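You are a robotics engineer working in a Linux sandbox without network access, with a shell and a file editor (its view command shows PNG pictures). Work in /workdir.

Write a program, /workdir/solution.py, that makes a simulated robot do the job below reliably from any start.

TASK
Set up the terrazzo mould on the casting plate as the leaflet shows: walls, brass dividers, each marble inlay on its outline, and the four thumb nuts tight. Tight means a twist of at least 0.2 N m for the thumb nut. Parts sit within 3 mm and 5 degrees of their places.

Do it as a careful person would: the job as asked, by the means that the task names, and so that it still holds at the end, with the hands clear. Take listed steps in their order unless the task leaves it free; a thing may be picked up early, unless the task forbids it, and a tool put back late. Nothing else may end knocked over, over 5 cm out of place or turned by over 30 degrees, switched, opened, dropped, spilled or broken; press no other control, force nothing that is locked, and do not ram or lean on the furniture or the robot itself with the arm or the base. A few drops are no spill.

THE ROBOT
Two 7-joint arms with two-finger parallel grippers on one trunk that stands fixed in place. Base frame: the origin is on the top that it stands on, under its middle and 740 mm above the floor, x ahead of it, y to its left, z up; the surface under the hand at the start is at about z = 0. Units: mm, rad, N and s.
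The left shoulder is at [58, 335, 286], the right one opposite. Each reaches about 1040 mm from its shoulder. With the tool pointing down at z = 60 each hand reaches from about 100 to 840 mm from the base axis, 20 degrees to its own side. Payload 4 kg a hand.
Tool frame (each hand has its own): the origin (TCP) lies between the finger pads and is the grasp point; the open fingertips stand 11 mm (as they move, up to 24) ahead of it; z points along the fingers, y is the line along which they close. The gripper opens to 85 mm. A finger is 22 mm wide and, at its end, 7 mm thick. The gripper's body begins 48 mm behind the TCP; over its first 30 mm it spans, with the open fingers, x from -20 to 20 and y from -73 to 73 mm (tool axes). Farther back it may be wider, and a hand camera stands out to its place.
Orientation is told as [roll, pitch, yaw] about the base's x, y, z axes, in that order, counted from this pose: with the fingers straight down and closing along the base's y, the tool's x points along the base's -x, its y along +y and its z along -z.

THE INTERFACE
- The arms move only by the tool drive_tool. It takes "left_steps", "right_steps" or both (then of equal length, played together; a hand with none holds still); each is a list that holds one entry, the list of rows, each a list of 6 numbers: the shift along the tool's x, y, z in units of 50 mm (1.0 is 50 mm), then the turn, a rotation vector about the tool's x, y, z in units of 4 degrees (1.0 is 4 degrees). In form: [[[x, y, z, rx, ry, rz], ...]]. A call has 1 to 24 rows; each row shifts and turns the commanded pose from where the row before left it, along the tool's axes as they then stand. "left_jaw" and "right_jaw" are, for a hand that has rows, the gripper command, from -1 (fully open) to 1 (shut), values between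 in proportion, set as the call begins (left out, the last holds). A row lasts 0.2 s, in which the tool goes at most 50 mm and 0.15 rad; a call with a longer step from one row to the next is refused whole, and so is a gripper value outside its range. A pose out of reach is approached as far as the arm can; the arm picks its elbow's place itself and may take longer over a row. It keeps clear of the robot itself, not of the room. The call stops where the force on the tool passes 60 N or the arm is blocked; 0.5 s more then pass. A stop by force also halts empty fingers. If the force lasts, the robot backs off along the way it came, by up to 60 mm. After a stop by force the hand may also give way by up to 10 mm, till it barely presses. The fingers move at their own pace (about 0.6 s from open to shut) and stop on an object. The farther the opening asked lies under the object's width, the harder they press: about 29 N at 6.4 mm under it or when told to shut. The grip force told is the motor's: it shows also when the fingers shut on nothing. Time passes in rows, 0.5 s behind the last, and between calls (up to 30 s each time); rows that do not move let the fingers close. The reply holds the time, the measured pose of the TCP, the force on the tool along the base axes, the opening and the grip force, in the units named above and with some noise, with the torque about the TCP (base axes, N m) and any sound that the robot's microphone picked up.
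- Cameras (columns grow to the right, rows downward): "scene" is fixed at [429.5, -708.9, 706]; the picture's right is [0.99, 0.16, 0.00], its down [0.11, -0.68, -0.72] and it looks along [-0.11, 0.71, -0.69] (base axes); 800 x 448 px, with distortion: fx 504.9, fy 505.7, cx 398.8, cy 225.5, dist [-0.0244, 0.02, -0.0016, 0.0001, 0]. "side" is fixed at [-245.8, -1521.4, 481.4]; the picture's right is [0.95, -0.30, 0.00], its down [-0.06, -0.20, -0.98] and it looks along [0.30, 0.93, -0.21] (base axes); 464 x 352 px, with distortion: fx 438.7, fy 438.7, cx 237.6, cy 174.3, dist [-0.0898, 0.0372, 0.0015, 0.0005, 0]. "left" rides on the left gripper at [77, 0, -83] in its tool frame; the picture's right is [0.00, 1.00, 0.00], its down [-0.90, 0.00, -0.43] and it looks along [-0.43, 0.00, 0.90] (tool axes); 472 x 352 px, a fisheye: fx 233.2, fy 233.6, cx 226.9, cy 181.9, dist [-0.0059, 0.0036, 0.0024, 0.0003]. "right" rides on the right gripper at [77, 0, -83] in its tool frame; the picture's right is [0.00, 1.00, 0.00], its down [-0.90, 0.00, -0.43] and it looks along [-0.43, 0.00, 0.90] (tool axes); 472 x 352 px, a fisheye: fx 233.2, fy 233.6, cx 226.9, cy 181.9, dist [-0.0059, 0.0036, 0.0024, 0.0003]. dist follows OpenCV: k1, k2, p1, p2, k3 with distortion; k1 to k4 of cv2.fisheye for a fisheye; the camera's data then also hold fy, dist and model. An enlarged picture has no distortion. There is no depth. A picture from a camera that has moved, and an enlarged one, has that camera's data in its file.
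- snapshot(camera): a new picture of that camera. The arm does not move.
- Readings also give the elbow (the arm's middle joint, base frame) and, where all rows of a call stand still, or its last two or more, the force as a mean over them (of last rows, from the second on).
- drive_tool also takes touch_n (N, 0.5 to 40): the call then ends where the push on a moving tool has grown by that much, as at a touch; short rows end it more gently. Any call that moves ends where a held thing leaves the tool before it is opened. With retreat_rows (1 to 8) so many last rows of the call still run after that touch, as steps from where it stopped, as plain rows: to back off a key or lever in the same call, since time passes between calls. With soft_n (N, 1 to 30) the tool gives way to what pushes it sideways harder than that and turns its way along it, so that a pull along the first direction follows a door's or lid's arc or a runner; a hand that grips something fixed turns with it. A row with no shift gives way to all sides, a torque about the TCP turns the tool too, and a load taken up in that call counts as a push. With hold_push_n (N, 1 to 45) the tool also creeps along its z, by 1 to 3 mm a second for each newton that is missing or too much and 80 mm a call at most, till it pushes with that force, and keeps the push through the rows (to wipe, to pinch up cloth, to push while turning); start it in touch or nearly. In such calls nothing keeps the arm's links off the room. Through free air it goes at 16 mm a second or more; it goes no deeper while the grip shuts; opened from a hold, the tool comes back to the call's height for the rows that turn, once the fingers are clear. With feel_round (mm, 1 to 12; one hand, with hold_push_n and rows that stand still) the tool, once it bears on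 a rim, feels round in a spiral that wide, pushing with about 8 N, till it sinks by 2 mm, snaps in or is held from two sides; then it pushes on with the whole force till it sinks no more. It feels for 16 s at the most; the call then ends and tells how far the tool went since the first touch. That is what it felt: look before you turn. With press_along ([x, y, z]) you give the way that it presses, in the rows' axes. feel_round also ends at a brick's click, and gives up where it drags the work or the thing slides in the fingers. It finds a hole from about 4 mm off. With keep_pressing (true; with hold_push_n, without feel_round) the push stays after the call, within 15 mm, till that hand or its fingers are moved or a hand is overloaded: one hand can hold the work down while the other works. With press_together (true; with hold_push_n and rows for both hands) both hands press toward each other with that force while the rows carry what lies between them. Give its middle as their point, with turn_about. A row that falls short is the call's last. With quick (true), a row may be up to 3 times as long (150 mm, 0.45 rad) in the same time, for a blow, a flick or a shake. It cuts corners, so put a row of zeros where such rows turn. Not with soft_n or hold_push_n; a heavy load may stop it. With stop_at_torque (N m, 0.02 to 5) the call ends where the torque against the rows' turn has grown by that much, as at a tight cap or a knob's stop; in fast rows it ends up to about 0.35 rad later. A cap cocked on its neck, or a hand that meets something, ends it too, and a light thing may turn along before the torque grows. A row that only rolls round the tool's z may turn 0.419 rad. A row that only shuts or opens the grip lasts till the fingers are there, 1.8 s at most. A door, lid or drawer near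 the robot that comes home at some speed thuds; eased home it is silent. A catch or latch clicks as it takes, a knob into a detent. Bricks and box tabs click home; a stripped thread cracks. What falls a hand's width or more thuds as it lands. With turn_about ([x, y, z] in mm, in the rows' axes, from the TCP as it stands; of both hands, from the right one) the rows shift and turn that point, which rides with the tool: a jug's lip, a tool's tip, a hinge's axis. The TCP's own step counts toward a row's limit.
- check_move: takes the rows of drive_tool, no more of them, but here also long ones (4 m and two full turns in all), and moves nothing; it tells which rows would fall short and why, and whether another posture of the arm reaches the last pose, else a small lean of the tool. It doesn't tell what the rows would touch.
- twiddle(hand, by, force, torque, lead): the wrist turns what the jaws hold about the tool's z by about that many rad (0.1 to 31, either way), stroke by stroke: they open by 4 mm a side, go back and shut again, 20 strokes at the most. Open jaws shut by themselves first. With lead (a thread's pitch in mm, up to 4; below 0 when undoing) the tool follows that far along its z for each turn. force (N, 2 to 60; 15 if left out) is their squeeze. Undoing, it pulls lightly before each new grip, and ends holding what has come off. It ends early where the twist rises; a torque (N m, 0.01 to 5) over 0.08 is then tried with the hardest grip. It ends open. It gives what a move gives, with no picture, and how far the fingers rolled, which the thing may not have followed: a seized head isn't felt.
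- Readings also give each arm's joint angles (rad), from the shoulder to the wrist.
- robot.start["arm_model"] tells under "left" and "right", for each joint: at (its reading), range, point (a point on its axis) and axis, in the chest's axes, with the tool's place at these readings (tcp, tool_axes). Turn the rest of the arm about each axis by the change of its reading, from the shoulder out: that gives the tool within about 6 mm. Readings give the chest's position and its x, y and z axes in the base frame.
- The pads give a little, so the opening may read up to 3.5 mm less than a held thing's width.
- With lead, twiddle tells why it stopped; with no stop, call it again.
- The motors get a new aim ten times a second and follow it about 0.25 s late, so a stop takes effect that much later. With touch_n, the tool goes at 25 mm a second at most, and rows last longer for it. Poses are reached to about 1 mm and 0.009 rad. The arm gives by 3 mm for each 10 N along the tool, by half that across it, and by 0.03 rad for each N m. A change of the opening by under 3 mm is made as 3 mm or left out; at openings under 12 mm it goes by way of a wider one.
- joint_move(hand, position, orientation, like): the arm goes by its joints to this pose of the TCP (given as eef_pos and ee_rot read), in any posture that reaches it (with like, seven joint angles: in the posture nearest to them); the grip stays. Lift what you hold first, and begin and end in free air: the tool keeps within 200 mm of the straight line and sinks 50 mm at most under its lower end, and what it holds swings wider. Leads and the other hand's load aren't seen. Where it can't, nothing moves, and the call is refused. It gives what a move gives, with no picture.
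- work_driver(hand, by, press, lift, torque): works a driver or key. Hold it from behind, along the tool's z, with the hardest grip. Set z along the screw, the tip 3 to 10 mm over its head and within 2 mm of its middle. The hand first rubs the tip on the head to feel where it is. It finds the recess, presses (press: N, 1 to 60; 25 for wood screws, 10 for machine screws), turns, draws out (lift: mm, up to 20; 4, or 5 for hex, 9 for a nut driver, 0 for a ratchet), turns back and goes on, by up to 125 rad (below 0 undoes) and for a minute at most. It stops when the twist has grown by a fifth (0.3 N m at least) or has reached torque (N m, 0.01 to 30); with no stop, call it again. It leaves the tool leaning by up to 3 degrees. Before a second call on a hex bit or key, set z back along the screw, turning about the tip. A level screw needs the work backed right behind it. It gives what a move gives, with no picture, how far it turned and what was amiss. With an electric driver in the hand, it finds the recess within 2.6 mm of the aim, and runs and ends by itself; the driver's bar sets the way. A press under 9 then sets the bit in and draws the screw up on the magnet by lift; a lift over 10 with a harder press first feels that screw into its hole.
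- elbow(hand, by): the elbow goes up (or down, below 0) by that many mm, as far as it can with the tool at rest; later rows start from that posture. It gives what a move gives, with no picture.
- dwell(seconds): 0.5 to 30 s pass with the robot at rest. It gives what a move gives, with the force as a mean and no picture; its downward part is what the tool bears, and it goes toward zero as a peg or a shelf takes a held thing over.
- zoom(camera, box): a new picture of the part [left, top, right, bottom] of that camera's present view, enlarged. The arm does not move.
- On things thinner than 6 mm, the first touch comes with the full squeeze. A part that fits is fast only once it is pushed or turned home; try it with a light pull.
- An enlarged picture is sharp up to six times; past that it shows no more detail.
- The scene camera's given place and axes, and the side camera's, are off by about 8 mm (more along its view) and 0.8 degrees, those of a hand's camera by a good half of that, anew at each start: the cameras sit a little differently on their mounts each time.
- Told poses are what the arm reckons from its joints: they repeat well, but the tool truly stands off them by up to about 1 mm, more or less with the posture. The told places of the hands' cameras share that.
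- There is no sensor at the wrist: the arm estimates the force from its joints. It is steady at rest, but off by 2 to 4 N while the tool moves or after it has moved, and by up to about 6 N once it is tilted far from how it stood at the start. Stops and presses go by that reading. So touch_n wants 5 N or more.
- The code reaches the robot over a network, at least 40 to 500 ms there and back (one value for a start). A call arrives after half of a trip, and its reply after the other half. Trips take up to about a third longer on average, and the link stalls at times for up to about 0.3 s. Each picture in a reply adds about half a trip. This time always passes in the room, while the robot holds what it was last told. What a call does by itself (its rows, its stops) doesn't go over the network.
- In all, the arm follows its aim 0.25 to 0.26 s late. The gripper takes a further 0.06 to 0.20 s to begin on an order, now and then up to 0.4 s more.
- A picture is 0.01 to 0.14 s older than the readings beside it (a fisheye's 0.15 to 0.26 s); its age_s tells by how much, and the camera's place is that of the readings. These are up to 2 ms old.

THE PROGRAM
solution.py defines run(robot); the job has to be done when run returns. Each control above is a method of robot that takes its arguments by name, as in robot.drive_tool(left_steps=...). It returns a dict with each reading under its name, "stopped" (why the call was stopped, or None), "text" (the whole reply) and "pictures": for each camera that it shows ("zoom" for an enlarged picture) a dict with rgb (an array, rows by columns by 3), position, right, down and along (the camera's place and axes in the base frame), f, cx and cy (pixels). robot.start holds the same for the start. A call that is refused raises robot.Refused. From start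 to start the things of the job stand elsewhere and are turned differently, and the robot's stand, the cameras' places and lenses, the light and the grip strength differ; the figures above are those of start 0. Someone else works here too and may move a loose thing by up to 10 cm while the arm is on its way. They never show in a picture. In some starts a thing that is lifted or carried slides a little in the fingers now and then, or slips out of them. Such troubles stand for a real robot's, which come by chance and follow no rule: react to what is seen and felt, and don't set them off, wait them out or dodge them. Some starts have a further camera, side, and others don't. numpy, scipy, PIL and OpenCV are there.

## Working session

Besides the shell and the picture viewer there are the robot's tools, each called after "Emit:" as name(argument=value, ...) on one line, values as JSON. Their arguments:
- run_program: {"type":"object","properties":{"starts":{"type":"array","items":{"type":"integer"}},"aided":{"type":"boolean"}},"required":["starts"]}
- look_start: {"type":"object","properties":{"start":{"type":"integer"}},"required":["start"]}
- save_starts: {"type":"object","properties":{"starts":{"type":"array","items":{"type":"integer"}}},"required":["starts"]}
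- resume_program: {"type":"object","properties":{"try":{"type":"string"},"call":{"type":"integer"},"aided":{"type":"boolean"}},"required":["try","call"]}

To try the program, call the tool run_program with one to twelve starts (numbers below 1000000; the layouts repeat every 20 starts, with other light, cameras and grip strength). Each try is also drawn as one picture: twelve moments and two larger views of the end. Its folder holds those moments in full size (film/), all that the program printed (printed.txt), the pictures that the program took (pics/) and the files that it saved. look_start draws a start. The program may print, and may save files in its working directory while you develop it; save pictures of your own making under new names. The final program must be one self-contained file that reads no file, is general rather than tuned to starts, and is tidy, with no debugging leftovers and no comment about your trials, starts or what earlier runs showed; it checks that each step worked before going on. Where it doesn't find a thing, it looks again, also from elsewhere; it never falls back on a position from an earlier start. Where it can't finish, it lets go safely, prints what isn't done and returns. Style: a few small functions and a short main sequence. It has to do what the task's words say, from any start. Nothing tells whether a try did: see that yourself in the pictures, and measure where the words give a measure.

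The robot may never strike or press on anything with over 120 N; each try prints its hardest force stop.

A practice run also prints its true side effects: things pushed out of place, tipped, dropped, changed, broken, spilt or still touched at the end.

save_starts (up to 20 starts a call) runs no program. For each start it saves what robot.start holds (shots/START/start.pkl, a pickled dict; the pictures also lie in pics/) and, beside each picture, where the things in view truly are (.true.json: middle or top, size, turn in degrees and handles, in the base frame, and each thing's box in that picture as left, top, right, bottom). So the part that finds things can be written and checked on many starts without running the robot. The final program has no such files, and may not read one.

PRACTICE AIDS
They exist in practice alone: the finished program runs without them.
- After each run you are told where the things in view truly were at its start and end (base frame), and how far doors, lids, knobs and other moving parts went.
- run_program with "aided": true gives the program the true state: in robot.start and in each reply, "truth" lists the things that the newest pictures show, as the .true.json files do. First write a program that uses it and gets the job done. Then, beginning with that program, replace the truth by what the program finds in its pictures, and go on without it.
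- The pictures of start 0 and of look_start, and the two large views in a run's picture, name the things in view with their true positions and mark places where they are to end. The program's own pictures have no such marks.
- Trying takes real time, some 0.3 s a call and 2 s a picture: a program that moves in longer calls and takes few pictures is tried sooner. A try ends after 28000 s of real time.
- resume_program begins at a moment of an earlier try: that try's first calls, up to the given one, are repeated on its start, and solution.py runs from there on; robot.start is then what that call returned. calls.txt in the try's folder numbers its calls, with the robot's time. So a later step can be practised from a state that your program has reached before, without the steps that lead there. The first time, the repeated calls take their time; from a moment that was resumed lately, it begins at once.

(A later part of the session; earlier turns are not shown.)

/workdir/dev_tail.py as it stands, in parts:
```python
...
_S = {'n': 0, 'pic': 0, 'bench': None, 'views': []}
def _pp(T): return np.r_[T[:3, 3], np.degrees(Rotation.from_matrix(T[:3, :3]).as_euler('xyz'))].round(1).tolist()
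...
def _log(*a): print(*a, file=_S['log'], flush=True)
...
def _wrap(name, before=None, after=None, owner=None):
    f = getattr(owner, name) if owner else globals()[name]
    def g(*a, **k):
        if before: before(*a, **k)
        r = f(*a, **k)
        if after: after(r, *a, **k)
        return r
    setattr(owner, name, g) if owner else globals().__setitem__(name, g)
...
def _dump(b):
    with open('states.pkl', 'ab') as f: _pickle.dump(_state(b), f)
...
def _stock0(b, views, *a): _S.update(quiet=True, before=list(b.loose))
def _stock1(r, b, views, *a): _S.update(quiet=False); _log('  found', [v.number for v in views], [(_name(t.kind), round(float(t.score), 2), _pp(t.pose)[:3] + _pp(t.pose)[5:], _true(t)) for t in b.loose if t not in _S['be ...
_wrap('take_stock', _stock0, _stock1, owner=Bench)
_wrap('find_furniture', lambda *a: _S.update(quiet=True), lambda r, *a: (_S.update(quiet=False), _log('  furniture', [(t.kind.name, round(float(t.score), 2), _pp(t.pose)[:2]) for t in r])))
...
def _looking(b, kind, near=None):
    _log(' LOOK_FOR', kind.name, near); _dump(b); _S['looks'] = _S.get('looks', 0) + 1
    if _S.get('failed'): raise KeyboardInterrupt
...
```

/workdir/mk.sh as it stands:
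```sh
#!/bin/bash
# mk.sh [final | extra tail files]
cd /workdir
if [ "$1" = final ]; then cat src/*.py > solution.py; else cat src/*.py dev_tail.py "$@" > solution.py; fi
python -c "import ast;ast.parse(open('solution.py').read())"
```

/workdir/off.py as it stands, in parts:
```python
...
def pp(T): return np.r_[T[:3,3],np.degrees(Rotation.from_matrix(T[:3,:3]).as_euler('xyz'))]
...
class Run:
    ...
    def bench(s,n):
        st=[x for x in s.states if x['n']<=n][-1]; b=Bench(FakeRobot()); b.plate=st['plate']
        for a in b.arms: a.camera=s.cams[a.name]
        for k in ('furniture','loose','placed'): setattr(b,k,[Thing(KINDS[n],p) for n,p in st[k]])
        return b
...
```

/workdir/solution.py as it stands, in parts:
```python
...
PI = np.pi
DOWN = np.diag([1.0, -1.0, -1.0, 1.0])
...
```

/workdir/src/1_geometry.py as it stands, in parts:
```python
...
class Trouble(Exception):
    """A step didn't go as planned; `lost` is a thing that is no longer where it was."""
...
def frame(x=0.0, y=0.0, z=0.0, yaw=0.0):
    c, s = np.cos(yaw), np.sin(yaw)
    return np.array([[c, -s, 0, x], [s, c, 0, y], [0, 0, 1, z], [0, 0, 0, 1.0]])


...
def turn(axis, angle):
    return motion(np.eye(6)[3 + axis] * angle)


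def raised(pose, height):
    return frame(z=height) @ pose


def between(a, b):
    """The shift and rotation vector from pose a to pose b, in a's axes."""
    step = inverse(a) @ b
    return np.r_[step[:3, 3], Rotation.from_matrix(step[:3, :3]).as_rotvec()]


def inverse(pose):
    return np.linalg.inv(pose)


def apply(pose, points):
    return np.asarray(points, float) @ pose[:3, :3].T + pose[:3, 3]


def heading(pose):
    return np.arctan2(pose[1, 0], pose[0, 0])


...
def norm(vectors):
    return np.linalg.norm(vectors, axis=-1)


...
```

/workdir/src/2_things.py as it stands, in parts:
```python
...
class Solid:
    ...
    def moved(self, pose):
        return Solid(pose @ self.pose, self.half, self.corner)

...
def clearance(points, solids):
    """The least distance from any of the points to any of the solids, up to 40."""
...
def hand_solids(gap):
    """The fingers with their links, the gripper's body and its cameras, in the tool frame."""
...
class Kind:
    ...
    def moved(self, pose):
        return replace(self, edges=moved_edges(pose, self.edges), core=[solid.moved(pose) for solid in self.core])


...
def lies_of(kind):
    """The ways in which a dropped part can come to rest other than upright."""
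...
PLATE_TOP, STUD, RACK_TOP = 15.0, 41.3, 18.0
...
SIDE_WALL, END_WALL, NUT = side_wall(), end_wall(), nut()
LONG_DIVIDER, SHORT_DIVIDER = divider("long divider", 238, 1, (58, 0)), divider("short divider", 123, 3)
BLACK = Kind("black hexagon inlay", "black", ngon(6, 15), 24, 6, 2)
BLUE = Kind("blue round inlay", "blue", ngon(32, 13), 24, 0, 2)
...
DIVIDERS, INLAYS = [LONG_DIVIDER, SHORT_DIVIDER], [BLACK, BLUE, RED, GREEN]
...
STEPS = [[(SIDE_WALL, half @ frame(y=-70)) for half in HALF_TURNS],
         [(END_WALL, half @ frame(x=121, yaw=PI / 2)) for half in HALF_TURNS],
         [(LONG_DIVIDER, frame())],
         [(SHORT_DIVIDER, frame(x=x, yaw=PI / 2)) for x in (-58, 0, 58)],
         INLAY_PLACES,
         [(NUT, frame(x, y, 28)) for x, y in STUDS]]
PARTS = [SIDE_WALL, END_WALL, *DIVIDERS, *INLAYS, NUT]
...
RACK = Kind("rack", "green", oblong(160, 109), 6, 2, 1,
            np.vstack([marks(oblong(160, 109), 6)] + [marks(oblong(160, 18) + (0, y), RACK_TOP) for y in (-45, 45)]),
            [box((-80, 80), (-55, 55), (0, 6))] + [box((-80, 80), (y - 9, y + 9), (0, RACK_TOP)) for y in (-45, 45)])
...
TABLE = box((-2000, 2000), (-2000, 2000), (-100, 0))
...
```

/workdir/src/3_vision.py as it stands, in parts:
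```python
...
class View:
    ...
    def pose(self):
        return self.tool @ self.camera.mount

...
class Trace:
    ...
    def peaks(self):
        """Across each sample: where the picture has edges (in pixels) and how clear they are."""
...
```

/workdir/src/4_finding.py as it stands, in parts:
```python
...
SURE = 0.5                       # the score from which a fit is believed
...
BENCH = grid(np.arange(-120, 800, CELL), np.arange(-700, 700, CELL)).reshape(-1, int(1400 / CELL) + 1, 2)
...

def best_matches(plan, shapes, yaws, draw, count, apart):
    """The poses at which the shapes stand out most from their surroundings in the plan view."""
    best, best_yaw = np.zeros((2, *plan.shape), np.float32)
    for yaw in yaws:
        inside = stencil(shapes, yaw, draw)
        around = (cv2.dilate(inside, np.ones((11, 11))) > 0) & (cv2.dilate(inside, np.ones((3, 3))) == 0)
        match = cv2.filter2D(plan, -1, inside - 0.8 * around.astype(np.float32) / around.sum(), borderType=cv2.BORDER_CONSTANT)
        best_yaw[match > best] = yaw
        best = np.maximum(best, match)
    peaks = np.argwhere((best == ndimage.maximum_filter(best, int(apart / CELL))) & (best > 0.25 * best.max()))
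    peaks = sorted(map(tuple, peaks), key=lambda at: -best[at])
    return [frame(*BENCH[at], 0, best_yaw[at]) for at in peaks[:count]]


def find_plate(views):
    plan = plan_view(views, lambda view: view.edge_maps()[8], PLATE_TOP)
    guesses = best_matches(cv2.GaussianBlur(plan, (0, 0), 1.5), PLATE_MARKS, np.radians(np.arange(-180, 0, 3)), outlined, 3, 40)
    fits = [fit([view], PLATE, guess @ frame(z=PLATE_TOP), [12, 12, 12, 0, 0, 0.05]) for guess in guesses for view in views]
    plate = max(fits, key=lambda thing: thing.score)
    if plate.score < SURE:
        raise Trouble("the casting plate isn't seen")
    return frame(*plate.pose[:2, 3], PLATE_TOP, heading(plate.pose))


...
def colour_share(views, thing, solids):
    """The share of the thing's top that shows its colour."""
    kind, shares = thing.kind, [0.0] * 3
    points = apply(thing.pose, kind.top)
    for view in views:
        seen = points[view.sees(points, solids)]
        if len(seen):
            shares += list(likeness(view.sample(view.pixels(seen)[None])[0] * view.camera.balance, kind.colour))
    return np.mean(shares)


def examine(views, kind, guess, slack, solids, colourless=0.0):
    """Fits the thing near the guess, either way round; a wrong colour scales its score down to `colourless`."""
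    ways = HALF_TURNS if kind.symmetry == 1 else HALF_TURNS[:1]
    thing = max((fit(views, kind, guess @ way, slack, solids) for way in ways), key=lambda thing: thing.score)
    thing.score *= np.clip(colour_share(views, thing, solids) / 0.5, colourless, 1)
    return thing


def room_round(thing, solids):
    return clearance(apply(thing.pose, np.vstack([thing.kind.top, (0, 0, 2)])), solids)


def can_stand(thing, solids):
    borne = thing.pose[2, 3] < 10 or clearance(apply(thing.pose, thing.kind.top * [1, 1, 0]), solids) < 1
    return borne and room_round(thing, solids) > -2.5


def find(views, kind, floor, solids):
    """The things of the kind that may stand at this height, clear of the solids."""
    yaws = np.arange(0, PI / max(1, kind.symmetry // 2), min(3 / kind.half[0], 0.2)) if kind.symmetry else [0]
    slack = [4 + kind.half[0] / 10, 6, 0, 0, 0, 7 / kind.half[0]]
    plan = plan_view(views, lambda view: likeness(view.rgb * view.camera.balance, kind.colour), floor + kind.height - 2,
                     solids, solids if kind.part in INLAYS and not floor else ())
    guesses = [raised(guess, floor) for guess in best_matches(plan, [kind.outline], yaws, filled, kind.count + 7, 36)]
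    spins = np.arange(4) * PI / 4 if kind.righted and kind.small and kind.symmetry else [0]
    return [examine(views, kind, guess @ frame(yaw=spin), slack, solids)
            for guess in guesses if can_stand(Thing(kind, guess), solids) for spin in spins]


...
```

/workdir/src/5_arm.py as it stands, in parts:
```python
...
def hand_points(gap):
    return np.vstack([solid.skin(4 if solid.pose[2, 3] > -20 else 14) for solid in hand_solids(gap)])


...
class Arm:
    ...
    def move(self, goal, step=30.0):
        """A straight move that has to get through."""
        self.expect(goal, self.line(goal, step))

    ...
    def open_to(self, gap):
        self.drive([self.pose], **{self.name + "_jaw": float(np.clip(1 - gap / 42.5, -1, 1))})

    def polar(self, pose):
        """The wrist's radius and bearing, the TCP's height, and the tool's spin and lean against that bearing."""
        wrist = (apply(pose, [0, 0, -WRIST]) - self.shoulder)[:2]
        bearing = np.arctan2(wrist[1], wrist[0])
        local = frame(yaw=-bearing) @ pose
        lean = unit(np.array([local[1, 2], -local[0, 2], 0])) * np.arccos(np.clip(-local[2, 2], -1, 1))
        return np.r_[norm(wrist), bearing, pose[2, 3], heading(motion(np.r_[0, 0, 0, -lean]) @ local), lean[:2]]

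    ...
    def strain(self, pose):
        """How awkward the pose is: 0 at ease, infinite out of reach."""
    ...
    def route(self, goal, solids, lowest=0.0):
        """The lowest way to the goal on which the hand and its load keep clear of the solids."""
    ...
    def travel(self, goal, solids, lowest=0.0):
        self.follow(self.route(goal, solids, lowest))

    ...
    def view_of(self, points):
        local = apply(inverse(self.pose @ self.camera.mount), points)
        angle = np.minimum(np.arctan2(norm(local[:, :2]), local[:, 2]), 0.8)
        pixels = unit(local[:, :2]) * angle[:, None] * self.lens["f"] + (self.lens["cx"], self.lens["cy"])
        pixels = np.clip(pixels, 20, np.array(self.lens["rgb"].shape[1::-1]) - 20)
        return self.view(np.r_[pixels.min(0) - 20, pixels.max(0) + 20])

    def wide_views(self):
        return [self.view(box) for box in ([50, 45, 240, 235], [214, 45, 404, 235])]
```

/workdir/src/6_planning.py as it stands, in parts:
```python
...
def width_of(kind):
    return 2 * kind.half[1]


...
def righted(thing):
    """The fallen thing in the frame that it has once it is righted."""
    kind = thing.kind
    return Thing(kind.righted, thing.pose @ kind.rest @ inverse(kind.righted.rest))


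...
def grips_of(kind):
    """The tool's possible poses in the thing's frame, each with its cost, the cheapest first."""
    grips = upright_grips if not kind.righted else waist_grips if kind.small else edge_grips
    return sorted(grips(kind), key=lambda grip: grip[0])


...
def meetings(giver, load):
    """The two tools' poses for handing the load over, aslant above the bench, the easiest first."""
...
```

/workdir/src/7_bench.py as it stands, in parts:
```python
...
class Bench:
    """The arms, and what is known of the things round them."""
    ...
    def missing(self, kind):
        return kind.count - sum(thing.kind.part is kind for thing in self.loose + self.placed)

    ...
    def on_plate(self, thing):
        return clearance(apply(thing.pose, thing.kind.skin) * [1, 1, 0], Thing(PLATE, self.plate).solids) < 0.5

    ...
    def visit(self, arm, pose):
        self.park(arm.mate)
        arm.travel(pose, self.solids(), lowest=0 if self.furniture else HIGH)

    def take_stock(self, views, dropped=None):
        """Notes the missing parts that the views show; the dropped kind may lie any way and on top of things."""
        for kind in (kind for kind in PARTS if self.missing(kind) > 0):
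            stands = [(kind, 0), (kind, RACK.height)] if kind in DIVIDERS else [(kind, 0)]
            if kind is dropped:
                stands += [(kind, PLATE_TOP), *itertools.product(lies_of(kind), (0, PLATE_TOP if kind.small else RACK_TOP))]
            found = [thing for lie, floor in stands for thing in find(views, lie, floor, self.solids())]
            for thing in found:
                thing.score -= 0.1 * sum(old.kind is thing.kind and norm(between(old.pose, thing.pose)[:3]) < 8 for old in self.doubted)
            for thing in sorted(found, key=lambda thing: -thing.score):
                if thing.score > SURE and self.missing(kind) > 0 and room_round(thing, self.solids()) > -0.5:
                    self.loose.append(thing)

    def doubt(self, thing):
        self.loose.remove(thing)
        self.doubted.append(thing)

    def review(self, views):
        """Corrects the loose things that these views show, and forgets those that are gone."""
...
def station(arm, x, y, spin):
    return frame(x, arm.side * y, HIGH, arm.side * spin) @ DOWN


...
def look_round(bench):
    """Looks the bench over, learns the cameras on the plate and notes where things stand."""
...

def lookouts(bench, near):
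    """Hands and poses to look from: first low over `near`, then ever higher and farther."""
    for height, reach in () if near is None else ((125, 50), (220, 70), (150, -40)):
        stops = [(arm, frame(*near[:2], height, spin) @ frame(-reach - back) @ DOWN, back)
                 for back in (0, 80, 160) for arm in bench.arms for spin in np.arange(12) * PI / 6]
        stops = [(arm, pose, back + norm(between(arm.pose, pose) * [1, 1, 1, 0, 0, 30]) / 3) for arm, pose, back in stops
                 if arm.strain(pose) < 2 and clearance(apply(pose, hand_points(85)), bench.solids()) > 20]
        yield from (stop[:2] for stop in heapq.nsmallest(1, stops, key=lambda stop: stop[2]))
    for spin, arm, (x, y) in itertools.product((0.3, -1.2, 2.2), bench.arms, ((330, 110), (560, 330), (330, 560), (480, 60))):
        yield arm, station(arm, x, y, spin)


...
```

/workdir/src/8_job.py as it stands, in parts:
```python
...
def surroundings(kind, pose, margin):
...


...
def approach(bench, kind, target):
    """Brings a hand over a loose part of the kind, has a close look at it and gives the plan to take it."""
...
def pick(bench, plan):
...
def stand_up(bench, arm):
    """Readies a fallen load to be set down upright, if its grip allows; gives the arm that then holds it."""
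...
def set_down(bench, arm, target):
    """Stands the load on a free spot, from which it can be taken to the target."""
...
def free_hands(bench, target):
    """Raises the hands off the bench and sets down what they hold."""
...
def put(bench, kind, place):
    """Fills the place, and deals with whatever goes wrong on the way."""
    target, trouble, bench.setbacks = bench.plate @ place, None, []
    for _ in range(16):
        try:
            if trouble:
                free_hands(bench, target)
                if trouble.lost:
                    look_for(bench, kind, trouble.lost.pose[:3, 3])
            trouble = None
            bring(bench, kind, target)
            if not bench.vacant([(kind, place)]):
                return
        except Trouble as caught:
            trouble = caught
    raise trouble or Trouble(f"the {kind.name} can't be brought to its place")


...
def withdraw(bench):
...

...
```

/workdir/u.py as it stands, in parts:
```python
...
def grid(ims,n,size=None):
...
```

```bash
cd /workdir && grep -B1 -E "^  find thumb" runs/013_start15/log.txt | grep -oE "#[0-9]+|find.*" | tr '\n' ' ' | cut -c1-700; echo; (python t41.py 013_15 "thumb nut" 710 715 721 735 > v/o1.txt & python t41.py 013_16 "black hexagon inlay" 439 443 > v/o2.txt; wait); cat v/o1.txt v/o2.txt; python -c "
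import cv2,sys; sys.path.insert(0,'.')
from u import grid
cv2.imwrite('v/a.png',grid([cv2.imread('v/013_15.png'),cv2.imread('v/013_16.png')],1))"
```

```text
find green round inlay 2 [(0.78, [121.3, -137.9, -0.0, 0.0]), (0.75, [180.3, -193.5, -0.0, 0.0])] find thumb nut 4 [(0.83, [347.1, 179.5, -0.0, 0.0]), (0.82, [-26.6, 232.2, -0.0, -0.0]), (0.81, [411.2, 70.5, -0.0, 0.0])] find short divider 1 [(0.97, [412.9, -359.4, 0.0, 179.7])] find thumb nut 1 [] find green round inlay 1 [(0.83, [150.3, -197.4, 0.0, 0.0])] find thumb nut 1 [] #691 find thumb nut 2 [(0.72, [99.3, 176.7, -0.0, -0.0])] #709 find thumb nut 2 [] #714 find thumb nut 2 [] #720 find thumb nut 2 [(0.64, [50.0, 267.1, -0.0, -0.0]), (0.62, [92.4, 196.5, 0.0, 0.0])] #732 find thumb nut 1 [] #736 find thumb nut 1 [(0.56, [93.7, 196.6, -0.0, 0.0])] #746 find thumb nut 1 [] #750 find thu

710 11s 164
    thumb nut/1 0.75 [292. -22.  -0.   0.  -0.   2.]
    thumb nut/1 0.72 [291. 100.  -0.   0.  -0.  -1.]
    thumb nut/0 0.68 [ 88. 193.   0.  -0.   0. 121.]
    thumb nut/0 0.67 [ 46. 268.  -0.   0.   0. 139.]
    thumb nut/1 0.61 [276.  10.  15.  -0.  -0. -46.]
    thumb nut/1 0.60 [243. -43.  15.  -0.   0.   1.]
    thumb nut/1 0.58 [282.  63.  -0.   0.   0. 141.]
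    thumb nut/0 0.56 [288.  21.  -0.  -0.  -0.  23.]
    thumb nut/0 0.55 [293. -24.   0.   0.  -0.  81.]
    thumb nut/0 0.53 [286.  12.   0.  -0.   0. 140.]
    thumb nut/0 0.52 [290.  76.   0.  -0.  -0.   7.]
    thumb nut/1 0.52 [266. -49.   0.   0.   0. -90.]
    thumb nut/0 0.51 [  85.  190.    0.    0.    0. -132.]
    thumb nut/1 0.49 [ 45. 266.   0.   0.  -0.  34.]
    thumb nut/1 0.46 [ 83. 190.  -0.  -0.  -0.   3.]
    thumb nut/2 0.45 [ 50. 265.   0.  -0.  -0.  -0.]
    thumb nut/1 0.45 [  89.  194.    0.   -0.    0. -108.]
    thumb nut/0 0.44 [  88.  187.    0.    0.   -0. -160.]
    thumb nut/0 0.44 [290.  10.   0.   0.   0. -57.]
    thumb nut 0.44 [ 49. 264.  -0.   0.   0.   0.]
    thumb nut/1 0.43 [ 284.   49.   -0.    0.   -0. -159.]
    thumb nut/2 0.41 [ 91. 195.  -0.  -0.   0.   0.]
    thumb nut/1 0.40 [242.   2.  15.  -0.   0.  -9.]
    thumb nut 0.40 [ 85. 196.   0.  -0.  -0.   0.]
    thumb nut/0 0.40 [ 272.  -49.    0.   -0.   -0. -162.]
    thumb nut/1 0.38 [281.  95.  15.  -0.   0.  14.]
    thumb nut/0 0.37 [290.  48.   0.   0.   0.  34.]
    thumb nut/0 0.37 [275.  55.  15.   0.  -0. -97.]
    thumb nut/1 0.37 [282. -25.  15.   0.  -0.  12.]
    thumb nut/1 0.36 [310.   8.  15.  -0.  -0. -31.]
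715 9s 184
    thumb nut/0 0.80 [ 88. 194.   0.  -0.  -0. 123.]
    thumb nut/0 0.73 [ 47. 269.   0.  -0.   0. 136.]
    thumb nut/1 0.58 [238. -52.   0.  -0.  -0.  51.]
    thumb nut/1 0.58 [283.   2.  -0.   0.   0. -43.]
    thumb nut/1 0.56 [286. -53.  -0.  -0.   0. 135.]
    thumb nut/1 0.55 [291.  12.   0.  -0.   0.  -3.]
    thumb nut/1 0.53 [247.  60.  15.  -0.   0. -93.]
    thumb nut/1 0.53 [ 51. 274.   0.  -0.  -0. -48.]
    thumb nut/1 0.53 [313.  60.  15.   0.   0. -91.]
    thumb nut/0 0.52 [283. -48.   0.  -0.  -0. -14.]
    thumb nut/1 0.50 [275.  60.  15.   0.   0. -92.]
    thumb nut/0 0.48 [ 87. 202.  -0.  -0.  -0. -58.]
    thumb nut/1 0.48 [236. -50.  -0.   0.   0.  29.]
    thumb nut/1 0.46 [284.  73.  15.  -0.   0.  -4.]
    thumb nut 0.46 [ 50. 267.   0.   0.   0.  -0.]
    thumb nut/1 0.46 [290. -52.   0.   0.   0.  -9.]
    thumb nut/0 0.45 [242.   3.   0.  -0.  -0.  -0.]
    thumb nut/0 0.45 [291. -52.  -0.   0.  -0.  70.]
    thumb nut/1 0.44 [ 91. 200.  -0.  -0.   0.  29.]
    thumb nut/0 0.43 [246. -43.  15.   0.  -0. -75.]
    thumb nut 0.43 [ 92. 196.  -0.  -0.   0.   0.]
    thumb nut/1 0.43 [283.  18.  15.  -0.   0.  -4.]
    thumb nut/1 0.42 [242. -36.  15.   0.  -0. 134.]
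    thumb nut/1 0.41 [317.  18.  15.   0.   0. -52.]
    thumb nut/2 0.40 [ 91. 199.   0.  -0.   0.   0.]
    thumb nut/0 0.39 [305.  -3.   0.  -0.  -0. -85.]
    thumb nut/0 0.39 [ 244.   70.   15.    0.    0. -100.]
    thumb nut/2 0.39 [ 51. 266.  -0.  -0.   0.  -0.]
    thumb nut/1 0.38 [246.   3.  15.  -0.   0. -91.]
    thumb nut/0 0.38 [ 312.   71.   15.    0.   -0. -117.]
    thumb nut/0 0.37 [102. 117.   0.   0.  -0. -38.]
721 9s 157
    thumb nut 0.83 [346. 180.  -0.   0.   0.   0.]
    thumb nut/0 0.74 [ 50. 272.  -0.  -0.   0. 126.]
    thumb nut/0 0.65 [  91.  192.    0.    0.    0. -105.]
    thumb nut/1 0.64 [  60.  270.   -0.    0.    0. -108.]
    thumb nut 0.62 [ 50. 267.   0.   0.   0.  -0.]
    thumb nut 0.62 [ 92. 196.   0.  -0.   0.   0.]
    thumb nut/1 0.61 [  95.  196.   -0.    0.   -0. -169.]
    thumb nut/2 0.54 [ 50. 269.  -0.  -0.  -0.  -0.]
    thumb nut/2 0.53 [346. 180.  -0.   0.   0.   0.]
    thumb nut/1 0.53 [ 348.  185.   -0.    0.   -0. -109.]
    thumb nut/0 0.51 [353. 177.  -0.  -0.   0.  17.]
    thumb nut/0 0.50 [ 57. 208.   0.  -0.   0.  76.]
    thumb nut/2 0.47 [ 94. 193.   0.   0.   0.  -0.]
    thumb nut/1 0.44 [328. -56.  15.  -0.   0. -91.]
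    thumb nut/0 0.41 [332. -47.  15.  -0.   0. 179.]
    thumb nut/0 0.41 [297. -50.  15.   0.  -0. 139.]
    thumb nut/1 0.41 [299. -56.  15.  -0.   0. -90.]
    thumb nut/1 0.40 [ 291.  -76.   -0.   -0.   -0. -115.]
    thumb nut/1 0.39 [ 54. 198.  -0.   0.   0. -34.]
    thumb nut/0 0.37 [291. -85.  -0.   0.   0.  -8.]
    thumb nut/0 0.37 [ 249.  -44.   15.   -0.    0. -162.]
    thumb nut/0 0.37 [328.  -2.  15.  -0.  -0. -91.]
    thumb nut/1 0.36 [257. -56.  15.  -0.   0. -90.]
735 1s 0
439 4s 60
    black hexagon inlay/0 0.87 [519.  -8.   0.  -0.   0.  99.]
    black hexagon inlay/0 0.63 [373.  82.  15.  -0.  -0.   2.]
    black hexagon inlay/0 0.56 [373.  37.  15.   0.  -0.  -1.]
    black hexagon inlay/0 0.56 [375. -32.  15.   0.   0. 155.]
    black hexagon inlay/0 0.52 [368.  91.  15.   0.   0.  91.]
    black hexagon inlay/0 0.51 [426. -87.  15.   0.  -0. 158.]
    black hexagon inlay/0 0.50 [429.  80.  15.   0.   0.  -4.]
    black hexagon inlay/0 0.49 [372. -86.  15.   0.   0. 143.]
    black hexagon inlay/0 0.47 [ 430. -102.   15.    0.   -0.   -2.]
    black hexagon inlay 0.47 [428. -43.  15.   0.   0.  31.]
    black hexagon inlay/0 0.47 [ 425.   28.   15.   -0.   -0. -152.]
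    black hexagon inlay/0 0.46 [427.  89.  15.  -0.  -0. 124.]
    black hexagon inlay 0.45 [428. -98.  15.   0.   0.  31.]
    black hexagon inlay 0.43 [373. -97.  15.   0.   0.  61.]
    black hexagon inlay/0 0.42 [ 373. -101.   15.    0.   -0.   -7.]
    black hexagon inlay 0.42 [512.  -8.   0.   0.  -0.  17.]
    black hexagon inlay/0 0.42 [426. -51.  15.  -0.  -0.  10.]
    black hexagon inlay/0 0.40 [ 485.  129.   15.    0.   -0. -178.]
    black hexagon inlay 0.38 [428. -16.  15.   0.   0.  32.]
    black hexagon inlay 0.37 [373.  90.  15.   0.   0.   0.]
    black hexagon inlay 0.36 [372.  32.  15.  -0.   0.  -2.]
443 4s 55
    black hexagon inlay 0.80 [421.  70.  15.  -0.   0.  35.]
    black hexagon inlay 0.76 [421.  16.  15.  -0.   0.  44.]
    black hexagon inlay 0.73 [368.  68.  15.   0.  -0.  39.]
    black hexagon inlay/0 0.67 [366.  18.  15.   0.  -0.  45.]
    black hexagon inlay/0 0.67 [519.  -9.  -0.   0.  -0. -82.]
    black hexagon inlay/0 0.57 [417.  16.  15.  -0.  -0.  91.]
    black hexagon inlay/0 0.55 [423.  71.  15.  -0.  -0. 133.]
    black hexagon inlay 0.54 [516.  -9.   0.  -0.  -0.  37.]
    black hexagon inlay/0 0.54 [364.  70.  15.   0.   0.  80.]
    black hexagon inlay/0 0.44 [ 432. -140.   15.    0.    0.   91.]
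    black hexagon inlay/0 0.44 [ 419.  -31.   15.   -0.   -0. -161.]
    black hexagon inlay/0 0.44 [ 366. -107.   15.    0.    0.  177.]
    black hexagon inlay/0 0.40 [362.  26.  15.  -0.   0.  91.]
    black hexagon inlay/0 0.40 [ 423.  -95.   15.   -0.   -0. -150.]
    black hexagon inlay/0 0.39 [418. -74.  15.   0.   0.  81.]
    black hexagon inlay/0 0.35 [511. -12.   0.  -0.  -0. 124.]
```

View /workdir/v/a.png

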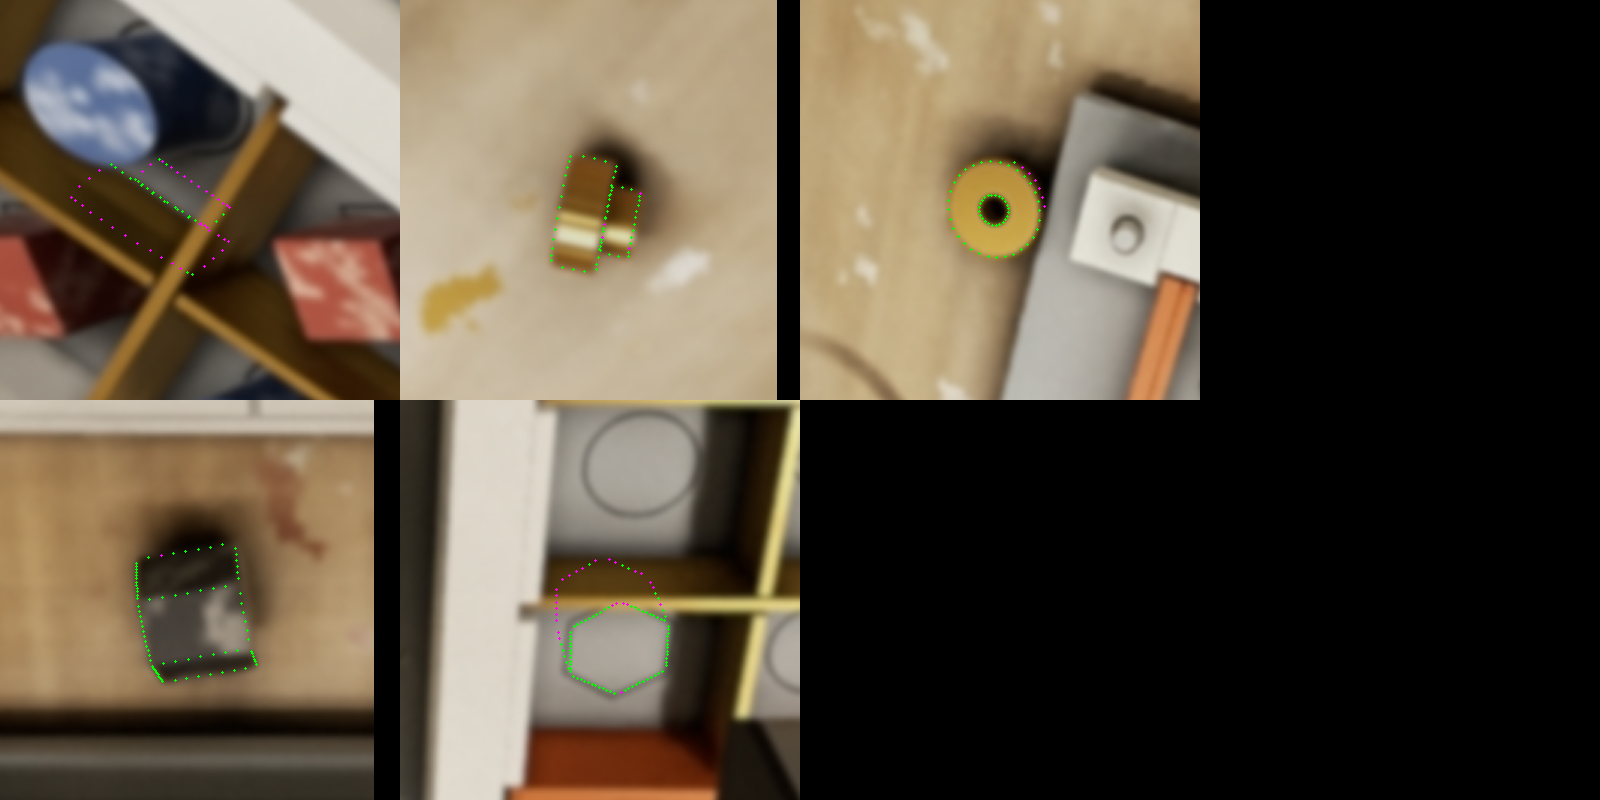

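```bash
cd /workdir && python - <<'E'
def sub(fn,a,b,n=1):
    s=open(fn).read(); assert s.count(a)>=1,(fn,a); open(fn,'w').write(s.replace(a,b,n))
f='src/4_finding.py'
sub(f,"def best_matches(plan, shapes, yaws, draw, count, apart):","def best_matches(plan, shapes, yaws, draw, apart):")
sub(f,'''    return [frame(*BENCH[at], 0, best_yaw[at]) for at in peaks[:count]]''','''    return [frame(*BENCH[at], 0, best_yaw[at]) for at in peaks[:40]]''')
sub(f,"outlined, 3, 40)","outlined, 40)[:3]")
sub(f,"kind, shares = thing.kind, [0.0] * 3","kind, shares = thing.kind, [0.0] * 6")
sub(f,'''def can_stand(thing, solids):
    borne = thing.pose[2, 3] < 10 or clearance(apply(thing.pose, thing.kind.top * [1, 1, 0]), solids) < 1
    return borne and room_round(thing, solids) > -2.5
''','''def can_stand(thing, solids):
    """Whether something bears the thing there, and nothing else takes up its room."""
    borne = thing.pose[2, 3] < 10 or clearance(apply(thing.pose, thing.kind.top * [1, 1, 0]), solids) < 1
    return borne and room_round(thing, solids) > -2.5 and clearance(apply(thing.pose, [0, 0, 5]), solids) > -4
''')
sub(f,'''    guesses = [raised(guess, floor) for guess in best_matches(plan, [kind.outline], yaws, filled, kind.count + 7, 36)]
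''','''    guesses = [raised(guess, floor) for guess in best_matches(plan, [kind.outline], yaws, filled, 36)]
    guesses = [guess for guess in guesses if can_stand(Thing(kind, guess), solids)][:kind.count + (3 if kind.righted else 7)]
''')
sub(f,'''    return [examine(views, kind, guess @ frame(yaw=spin), slack, solids)
            for guess in guesses if can_stand(Thing(kind, guess), solids) for spin in spins]
''','''    return [examine(views, kind, guess @ frame(yaw=spin), slack, solids) for guess in guesses for spin in spins]
''')
f='src/7_bench.py'
s=open(f).read(); i=s.index("    def take_stock("); j=s.index("    def doubt(")
s=s[:i]+'''    def enter(self, views, kind, stands):
        """Notes missing parts of the kind that the views show; each stand is a lie of it and a height."""
        found = [thing for lie, floor in stands for thing in find(views, lie, floor, self.solids())]
        for thing in found:
            thing.score -= 0.1 * sum(old.kind is thing.kind and norm(between(old.pose, thing.pose)[:3]) < 8 for old in self.doubted)
        for thing in sorted(found, key=lambda thing: -thing.score):
            if thing.score > SURE and self.missing(kind) > 0 and room_round(thing, self.solids()) > -0.5:
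                self.loose.append(thing)

    def take_stock(self, views, any_way=False):
        """Notes the missing parts that stand, or with any_way also lie, on the bench or the rack."""
        for kind in (kind for kind in PARTS if self.missing(kind) > 0):
            stands = [(lie, 0) for lie in [kind] + lies_of(kind) * any_way]
            if kind in DIVIDERS:
                stands += [(kind, RACK.height)] + [(lie, RACK_TOP) for lie in lies_of(kind) * any_way]
            self.enter(views, kind, stands)

'''+s[j:]
i=s.index("def lookouts(")
s=s[:i]+'''def lookout(bench, point, height, reach, spins):
    """The handiest arm and pose from which to look down on the point, if there is any."""
    stops = [(arm, frame(*point[:2], height, spin) @ frame(-reach - back) @ DOWN, back)
             for back in (0, 80, 160) for arm in bench.arms for spin in spins]
    stops = [(back + norm(between(arm.pose, pose) * [1, 1, 1, 0, 0, 30]) / 3, arm, pose) for arm, pose, back in stops
             if arm.strain(pose) < 2 and clearance(apply(pose, hand_points(85)), bench.solids()) > 20]
    return [stop[1:] for stop in heapq.nsmallest(1, stops, key=lambda stop: stop[0])]


def look_from(bench, arm, pose):
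    with contextlib.suppress(Trouble):
        bench.visit(arm, pose)
    arm.open_to(85)
    return arm.wide_views()


def search_near(bench, point):
    for height, reach in ((125, 50), (220, 70), (150, -30)):
        for stop in lookout(bench, point, height, reach, np.arange(12) * PI / 6):
            yield bench.take_stock(look_from(bench, *stop), any_way=True)


def search_bench(bench, spin):
    for arm, (x, y) in itertools.product(bench.arms, ((330, 110), (560, 330), (330, 560), (480, 60))):
        if arm.strain(station(arm, x, y, spin)) < np.inf:
            yield bench.take_stock(look_from(bench, arm, station(arm, x, y, spin)), any_way=True)


def search_plate(bench, kind):
    """Only views from several sides tell a part on the plate from the mould and the outlines."""
    stops = [stop for x, side in itertools.product((-70, 70), (1, -1))
             for stop in lookout(bench, apply(bench.plate, [x, 0, 0]), 150, 40, [heading(bench.plate) + side * PI / 2])]
    views = [view for stop in sorted(stops, key=lambda stop: stop[0].name) for view in look_from(bench, *stop)]
    yield bench.enter(views, kind, [(lie, PLATE_TOP) for lie in [kind] + lies_of(kind)])


def look_for(bench, kind, lost=None):
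    """Looks from one place after another, first where it was lost, till a missing part of the kind is found."""
    searches = [search_bench(bench, 0.3), search_plate(bench, kind), search_bench(bench, -1.2), search_bench(bench, 2.2)]
    if lost:
        searches.insert(0, search_near(bench, lost.pose[:3, 3]))
    wanted = bench.missing(kind)
    if not any(bench.missing(kind) < wanted for _ in itertools.chain(*searches)):
        bench.doubted.clear()
        raise Trouble(f"a {kind.name} isn't found")
'''
open(f,'w').write(s)
sub('src/8_job.py',"look_for(bench, kind, trouble.lost.pose[:3, 3])","look_for(bench, kind, trouble.lost)")
f='dev_tail.py'
sub(f,"_wrap('take_stock', _stock0, _stock1, owner=Bench)","_wrap('enter', _stock0, _stock1, owner=Bench)")
sub(f,"def _stock1(r, b, views, *a): _S.update(quiet=False); _log('  found', [v.number for v in views],","def _stock1(r, b, views, kind, *a): _S.update(quiet=False); _log('  found', kind.name, [v.number for v in views],")
sub(f,"_log(' LOOK_FOR', kind.name, near);","_log(' LOOK_FOR', kind.name, near and _pp(near.pose)[:3]);")
E
cat > topple_tail.py <<'E'
_rng = np.random.default_rng()
def _topple(b, kind, pitch, roll, over=None, drop=0):
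    target = b.plate @ [p for st in STEPS for k, p in st if k is kind][0]
    for _ in range(3):
        b.setbacks = []
        plan = approach(b, kind, target); arm = plan.arm; pick(b, plan)
        if plan.grip[2, 2] < -.999 and not plan.thing.kind.righted: break
        set_down(b, stand_up(b, arm), target)
    else: raise Trouble('no topple')
    tilt = turn(0, np.radians(roll)) @ turn(1, np.radians(pitch)); grip = inverse(arm.load.pose); others = [s for s in b.solids() if s is not TABLE]
    tool = grip @ tilt; part = tool @ arm.load.pose
    low = min(apply(part, kind.skin)[:, 2].min(), apply(tool, hand_points(width_of(kind) + 22))[:, 2].min())
    spots = [frame(x, y, 6 + drop - low, yaw) for x, y, yaw in grid(np.arange(160, 600, 40), np.arange(-440, 441, 40), np.arange(12) * PI / 6)]
    if over is not None: spots = [b.plate @ frame(*over, 36 - low, yaw) for yaw in np.arange(12) * PI / 6]
    spots = sorted([s for s in spots if arm.strain(s @ tool) < 1.2], key=lambda s: norm((s - arm.pose)[:2, 3]) + 100 * _rng.random())
    spot = next(s for room in (60, 40, 25, -99) for s in spots if clearance(apply(s @ part, kind.skin) * [1, 1, .3], others) > room and clearance(apply(s @ tool, hand_points(60)), others) > min(room, 15) + 104 * (room < 0) and arm.route(raised(s @ tool, 30), b.solids()))
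    arm.travel(raised(spot @ tool, 30), b.solids()); arm.move(spot @ tool)
    lost, arm.load = arm.held, None; _log('TOPPLE', kind.name, pitch, roll, over, _pp(lost.pose))
    arm.open_to(width_of(kind) + 22); arm.move(raised(arm.pose, 30) @ frame(z=-30))
    return lost, target
def _rescue(b, kind, lost, target):
    trouble = Trouble('toppled', lost); b.setbacks = []
    for _ in range(7):
        try:
            if trouble:
                free_hands(b, target)
                if trouble.lost: look_for(b, kind, trouble.lost)
            trouble = None; _dump(b)
            if not any(t.kind.part is kind and (t.kind.righted or b.on_plate(t)) for t in b.loose): _log('RESCUED', kind.name, 'call', _S['n']); return
            plan = approach(b, kind, target); pick(b, plan); set_down(b, stand_up(b, plan.arm), target)
            if not b.loose[-1].kind.righted:
                t = b.loose[-1]; look_from(b, *lookout(b, t.pose[:3, 3], 125, 50, np.arange(12) * PI / 6)[0]); arm = min(b.arms, key=lambda a: a.pose[2, 3])
                b.review([arm.view_of(surroundings(t.kind, t.pose, 22))])
                if t not in b.loose: raise Trouble('fell again', t)
        except Trouble as t:
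            trouble = t
            if _S.pop('failed', None): break
    _log('NOT RESCUED', kind.name, 'call', _S['n']); free_hands(b, target)
def _trials(b, tests):
    for kind, *how in tests:
        try: _rescue(b, kind, *_topple(b, kind, *how))
        except (Trouble, StopIteration) as t: _log('TRIAL FAILED', kind.name, repr(t)); _S.pop('failed', None); free_hands(b, b.plate)
def _main(robot):
    b = Bench(robot); look_round(b); _dump(b); s = _rng.choice([1, -1])
    tests = [(SHORT_DIVIDER, 0, 35 * s), (END_WALL, 0, 35 * s), (BLUE, 60, 0), (BLACK, 60, 0), (NUT, 60, 0), (NUT, 85, 0), (LONG_DIVIDER, 0, -35 * s), (SIDE_WALL, 0, 55 * s)]
    _trials(b, [tests[i] for i in _rng.permutation(8)[:5]])
    withdraw(b)
E
./mk.sh topple_tail.py && python - <<'E'
exec(open('/workdir/off.py').read())
b=Run('013_12').bench(70); L,R=b.arms
for k in (SHORT_DIVIDER,END_WALL,SIDE_WALL):
  l=lies_of(k)[0]
  for c,g in grips_of(l)[:4]:
    for giver in (L,R):
        load=righted(Thing(l,inverse(g))); t=time.time(); m=meetings(giver,load); give,take=m[0]
        cl=clearance(apply(take,hand_points(width_of(k)+24)),[s.moved(give) for s in hand_solids(width_of(l)+20)])
        print(k.name,giver.name,len(m),pp(give).round(),giver.polar(give)[3].round(1),pp(take).round(),giver.mate.polar(take)[3].round(1),'%.0f %.1fs'%(cl,time.time()-t))
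# which pitch sign keeps the camera high
print(apply(DOWN@turn(1,1.0),[77,0,-83]))
E
```

```text
short divider left 108 [300.   8. 215. 135.   0.   0.] 0.4 [ 365.  -23.  213. -135.    0.    0.] -0.3 26 0.1s
short divider right 104 [357.  55. 215. 135.   0. 165.] 2.3 [302. 102. 213. 135.   0. -15.] -0.2 26 0.1s
short divider left 100 [ 299.  -70.  215. -135.    0. -165.] -2.1 [ 370.  -83.  213. -135.    0.   15.] 0.2 26 0.1s
short divider right 107 [ 360.  -78.  215. -135.    0.   -0.] -0.1 [295. -47. 213. 135.   0.  -0.] 0.6 26 0.1s
short divider left 107 [360.  78. 215. 135.   0.   0.] 0.1 [ 295.   47.  213. -135.    0.    0.] -0.6 26 0.1s
short divider right 100 [299.  70. 215. 135.   0. 165.] 2.1 [370.  83. 213. 135.   0. -15.] -0.2 26 0.1s
short divider left 104 [ 357.  -55.  215. -135.    0. -165.] -2.3 [ 302. -102.  213. -135.    0.   15.] 0.2 26 0.1s
short divider right 109 [ 300.   -8.  215. -135.    0.   -0.] -0.4 [365.  23. 213. 135.   0.  -0.] 0.3 26 0.1s
end wall left 116 [300.   4. 214. 135.   0.   0.] 0.4 [ 365.  -26.  216. -135.    0.    0.] -0.3 26 0.1s
end wall right 112 [358.  58. 214. 135.   0. 165.] 2.2 [303. 104. 216. 135.   0. -15.] -0.2 26 0.1s
end wall left 110 [ 300.  -74.  214. -135.    0. -165.] -2.1 [ 371.  -86.  216. -135.    0.   15.] 0.2 26 0.1s
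end wall right 115 [ 360.  -74.  214. -135.    0.   -0.] -0.1 [295. -44. 216. 135.   0.  -0.] 0.6 26 0.1s
end wall left 115 [360.  74. 214. 135.   0.   0.] 0.1 [ 295.   44.  216. -135.    0.    0.] -0.6 26 0.1s
end wall right 110 [300.  74. 214. 135.   0. 165.] 2.1 [371.  86. 216. 135.   0. -15.] -0.2 26 0.1s
end wall left 112 [ 358.  -58.  214. -135.    0. -165.] -2.2 [ 303. -104.  216. -135.    0.   15.] 0.2 26 0.1s
end wall right 116 [ 300.   -4.  214. -135.    0.   -0.] -0.4 [365.  26. 216. 135.   0.  -0.] 0.3 26 0.1s
side wall left 112 [300.   6. 216. 135.   0.   0.] 0.4 [ 365.  -26.  216. -135.    0.    0.] -0.3 26 0.1s
side wall right 111 [357.  56. 216. 135.   0. 165.] 2.3 [303. 104. 216. 135.   0. -15.] -0.2 26 0.1s
side wall left 106 [ 299.  -72.  216. -135.    0. -165.] -2.1 [ 371.  -86.  216. -135.    0.   15.] 0.2 26 0.1s
side wall right 114 [ 360.  -76.  216. -135.    0.   -0.] -0.1 [295. -44. 216. 135.   0.  -0.] 0.6 26 0.1s
side wall left 112 [360.  76. 216. 135.   0.   0.] 0.1 [ 295.   44.  216. -135.    0.    0.] -0.6 26 0.1s
side wall right 106 [299.  72. 216. 135.   0. 165.] 2.1 [371.  86. 216. 135.   0. -15.] -0.2 26 0.1s
side wall left 109 [ 357.  -56.  216. -135.    0. -165.] -2.3 [ 303. -104.  216. -135.    0.   15.] 0.2 26 0.1s
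side wall right 112 [ 300.   -6.  216. -135.    0.   -0.] -0.4 [365.  26. 216. 135.   0.  -0.] 0.3 26 0.1s
[-28.239   0.    109.638]
```

```bash
cd /workdir && ls && wc -l src/*.py dev_tail.py topple_tail.py && cat mk.sh
```

```text
ba.py
base.py
cal.pkl
cams_011_0.pkl
cams_011_2.pkl
collect_tail.py
ctx.sh
dev_tail.py
mk.sh
mv.py
off.py
old
ov.py
pics
recal.pkl
rep.sh
runs
shots
sl.py
solution.py
src
start0
t1.py
t10.py
t11.py
t12.py
t13.py
t14.py
t15.py
t16.py
t17.py
t18.py
t19.py
t2.py
t20.py
t21.py
t22.py
t23.py
t24.py
t25.py
t26.py
t27.py
t28.py
t3.py
t30.py
t31.py
t32.py
t33.py
t34.py
t35.py
t36.py
t37.py
t38.py
t39.py
t4.py
t40.py
t41.py
t5.py
t6.py
t7.py
t8.py
t9.py
topple_tail.py
u.py
v
x0.pkl
y0.pkl
   82 src/1_geometry.py
  311 src/2_things.py
  150 src/3_vision.py
  158 src/4_finding.py
  192 src/5_arm.py
  176 src/6_planning.py
  171 src/7_bench.py
  338 src/8_job.py
   98 dev_tail.py
   47 topple_tail.py
 1723 total
#!/bin/bash
# mk.sh [final | extra tail files]
cd /workdir
if [ "$1" = final ]; then cat src/*.py > solution.py; else cat src/*.py dev_tail.py "$@" > solution.py; fi
python -c "import ast;ast.parse(open('solution.py').read())"
```

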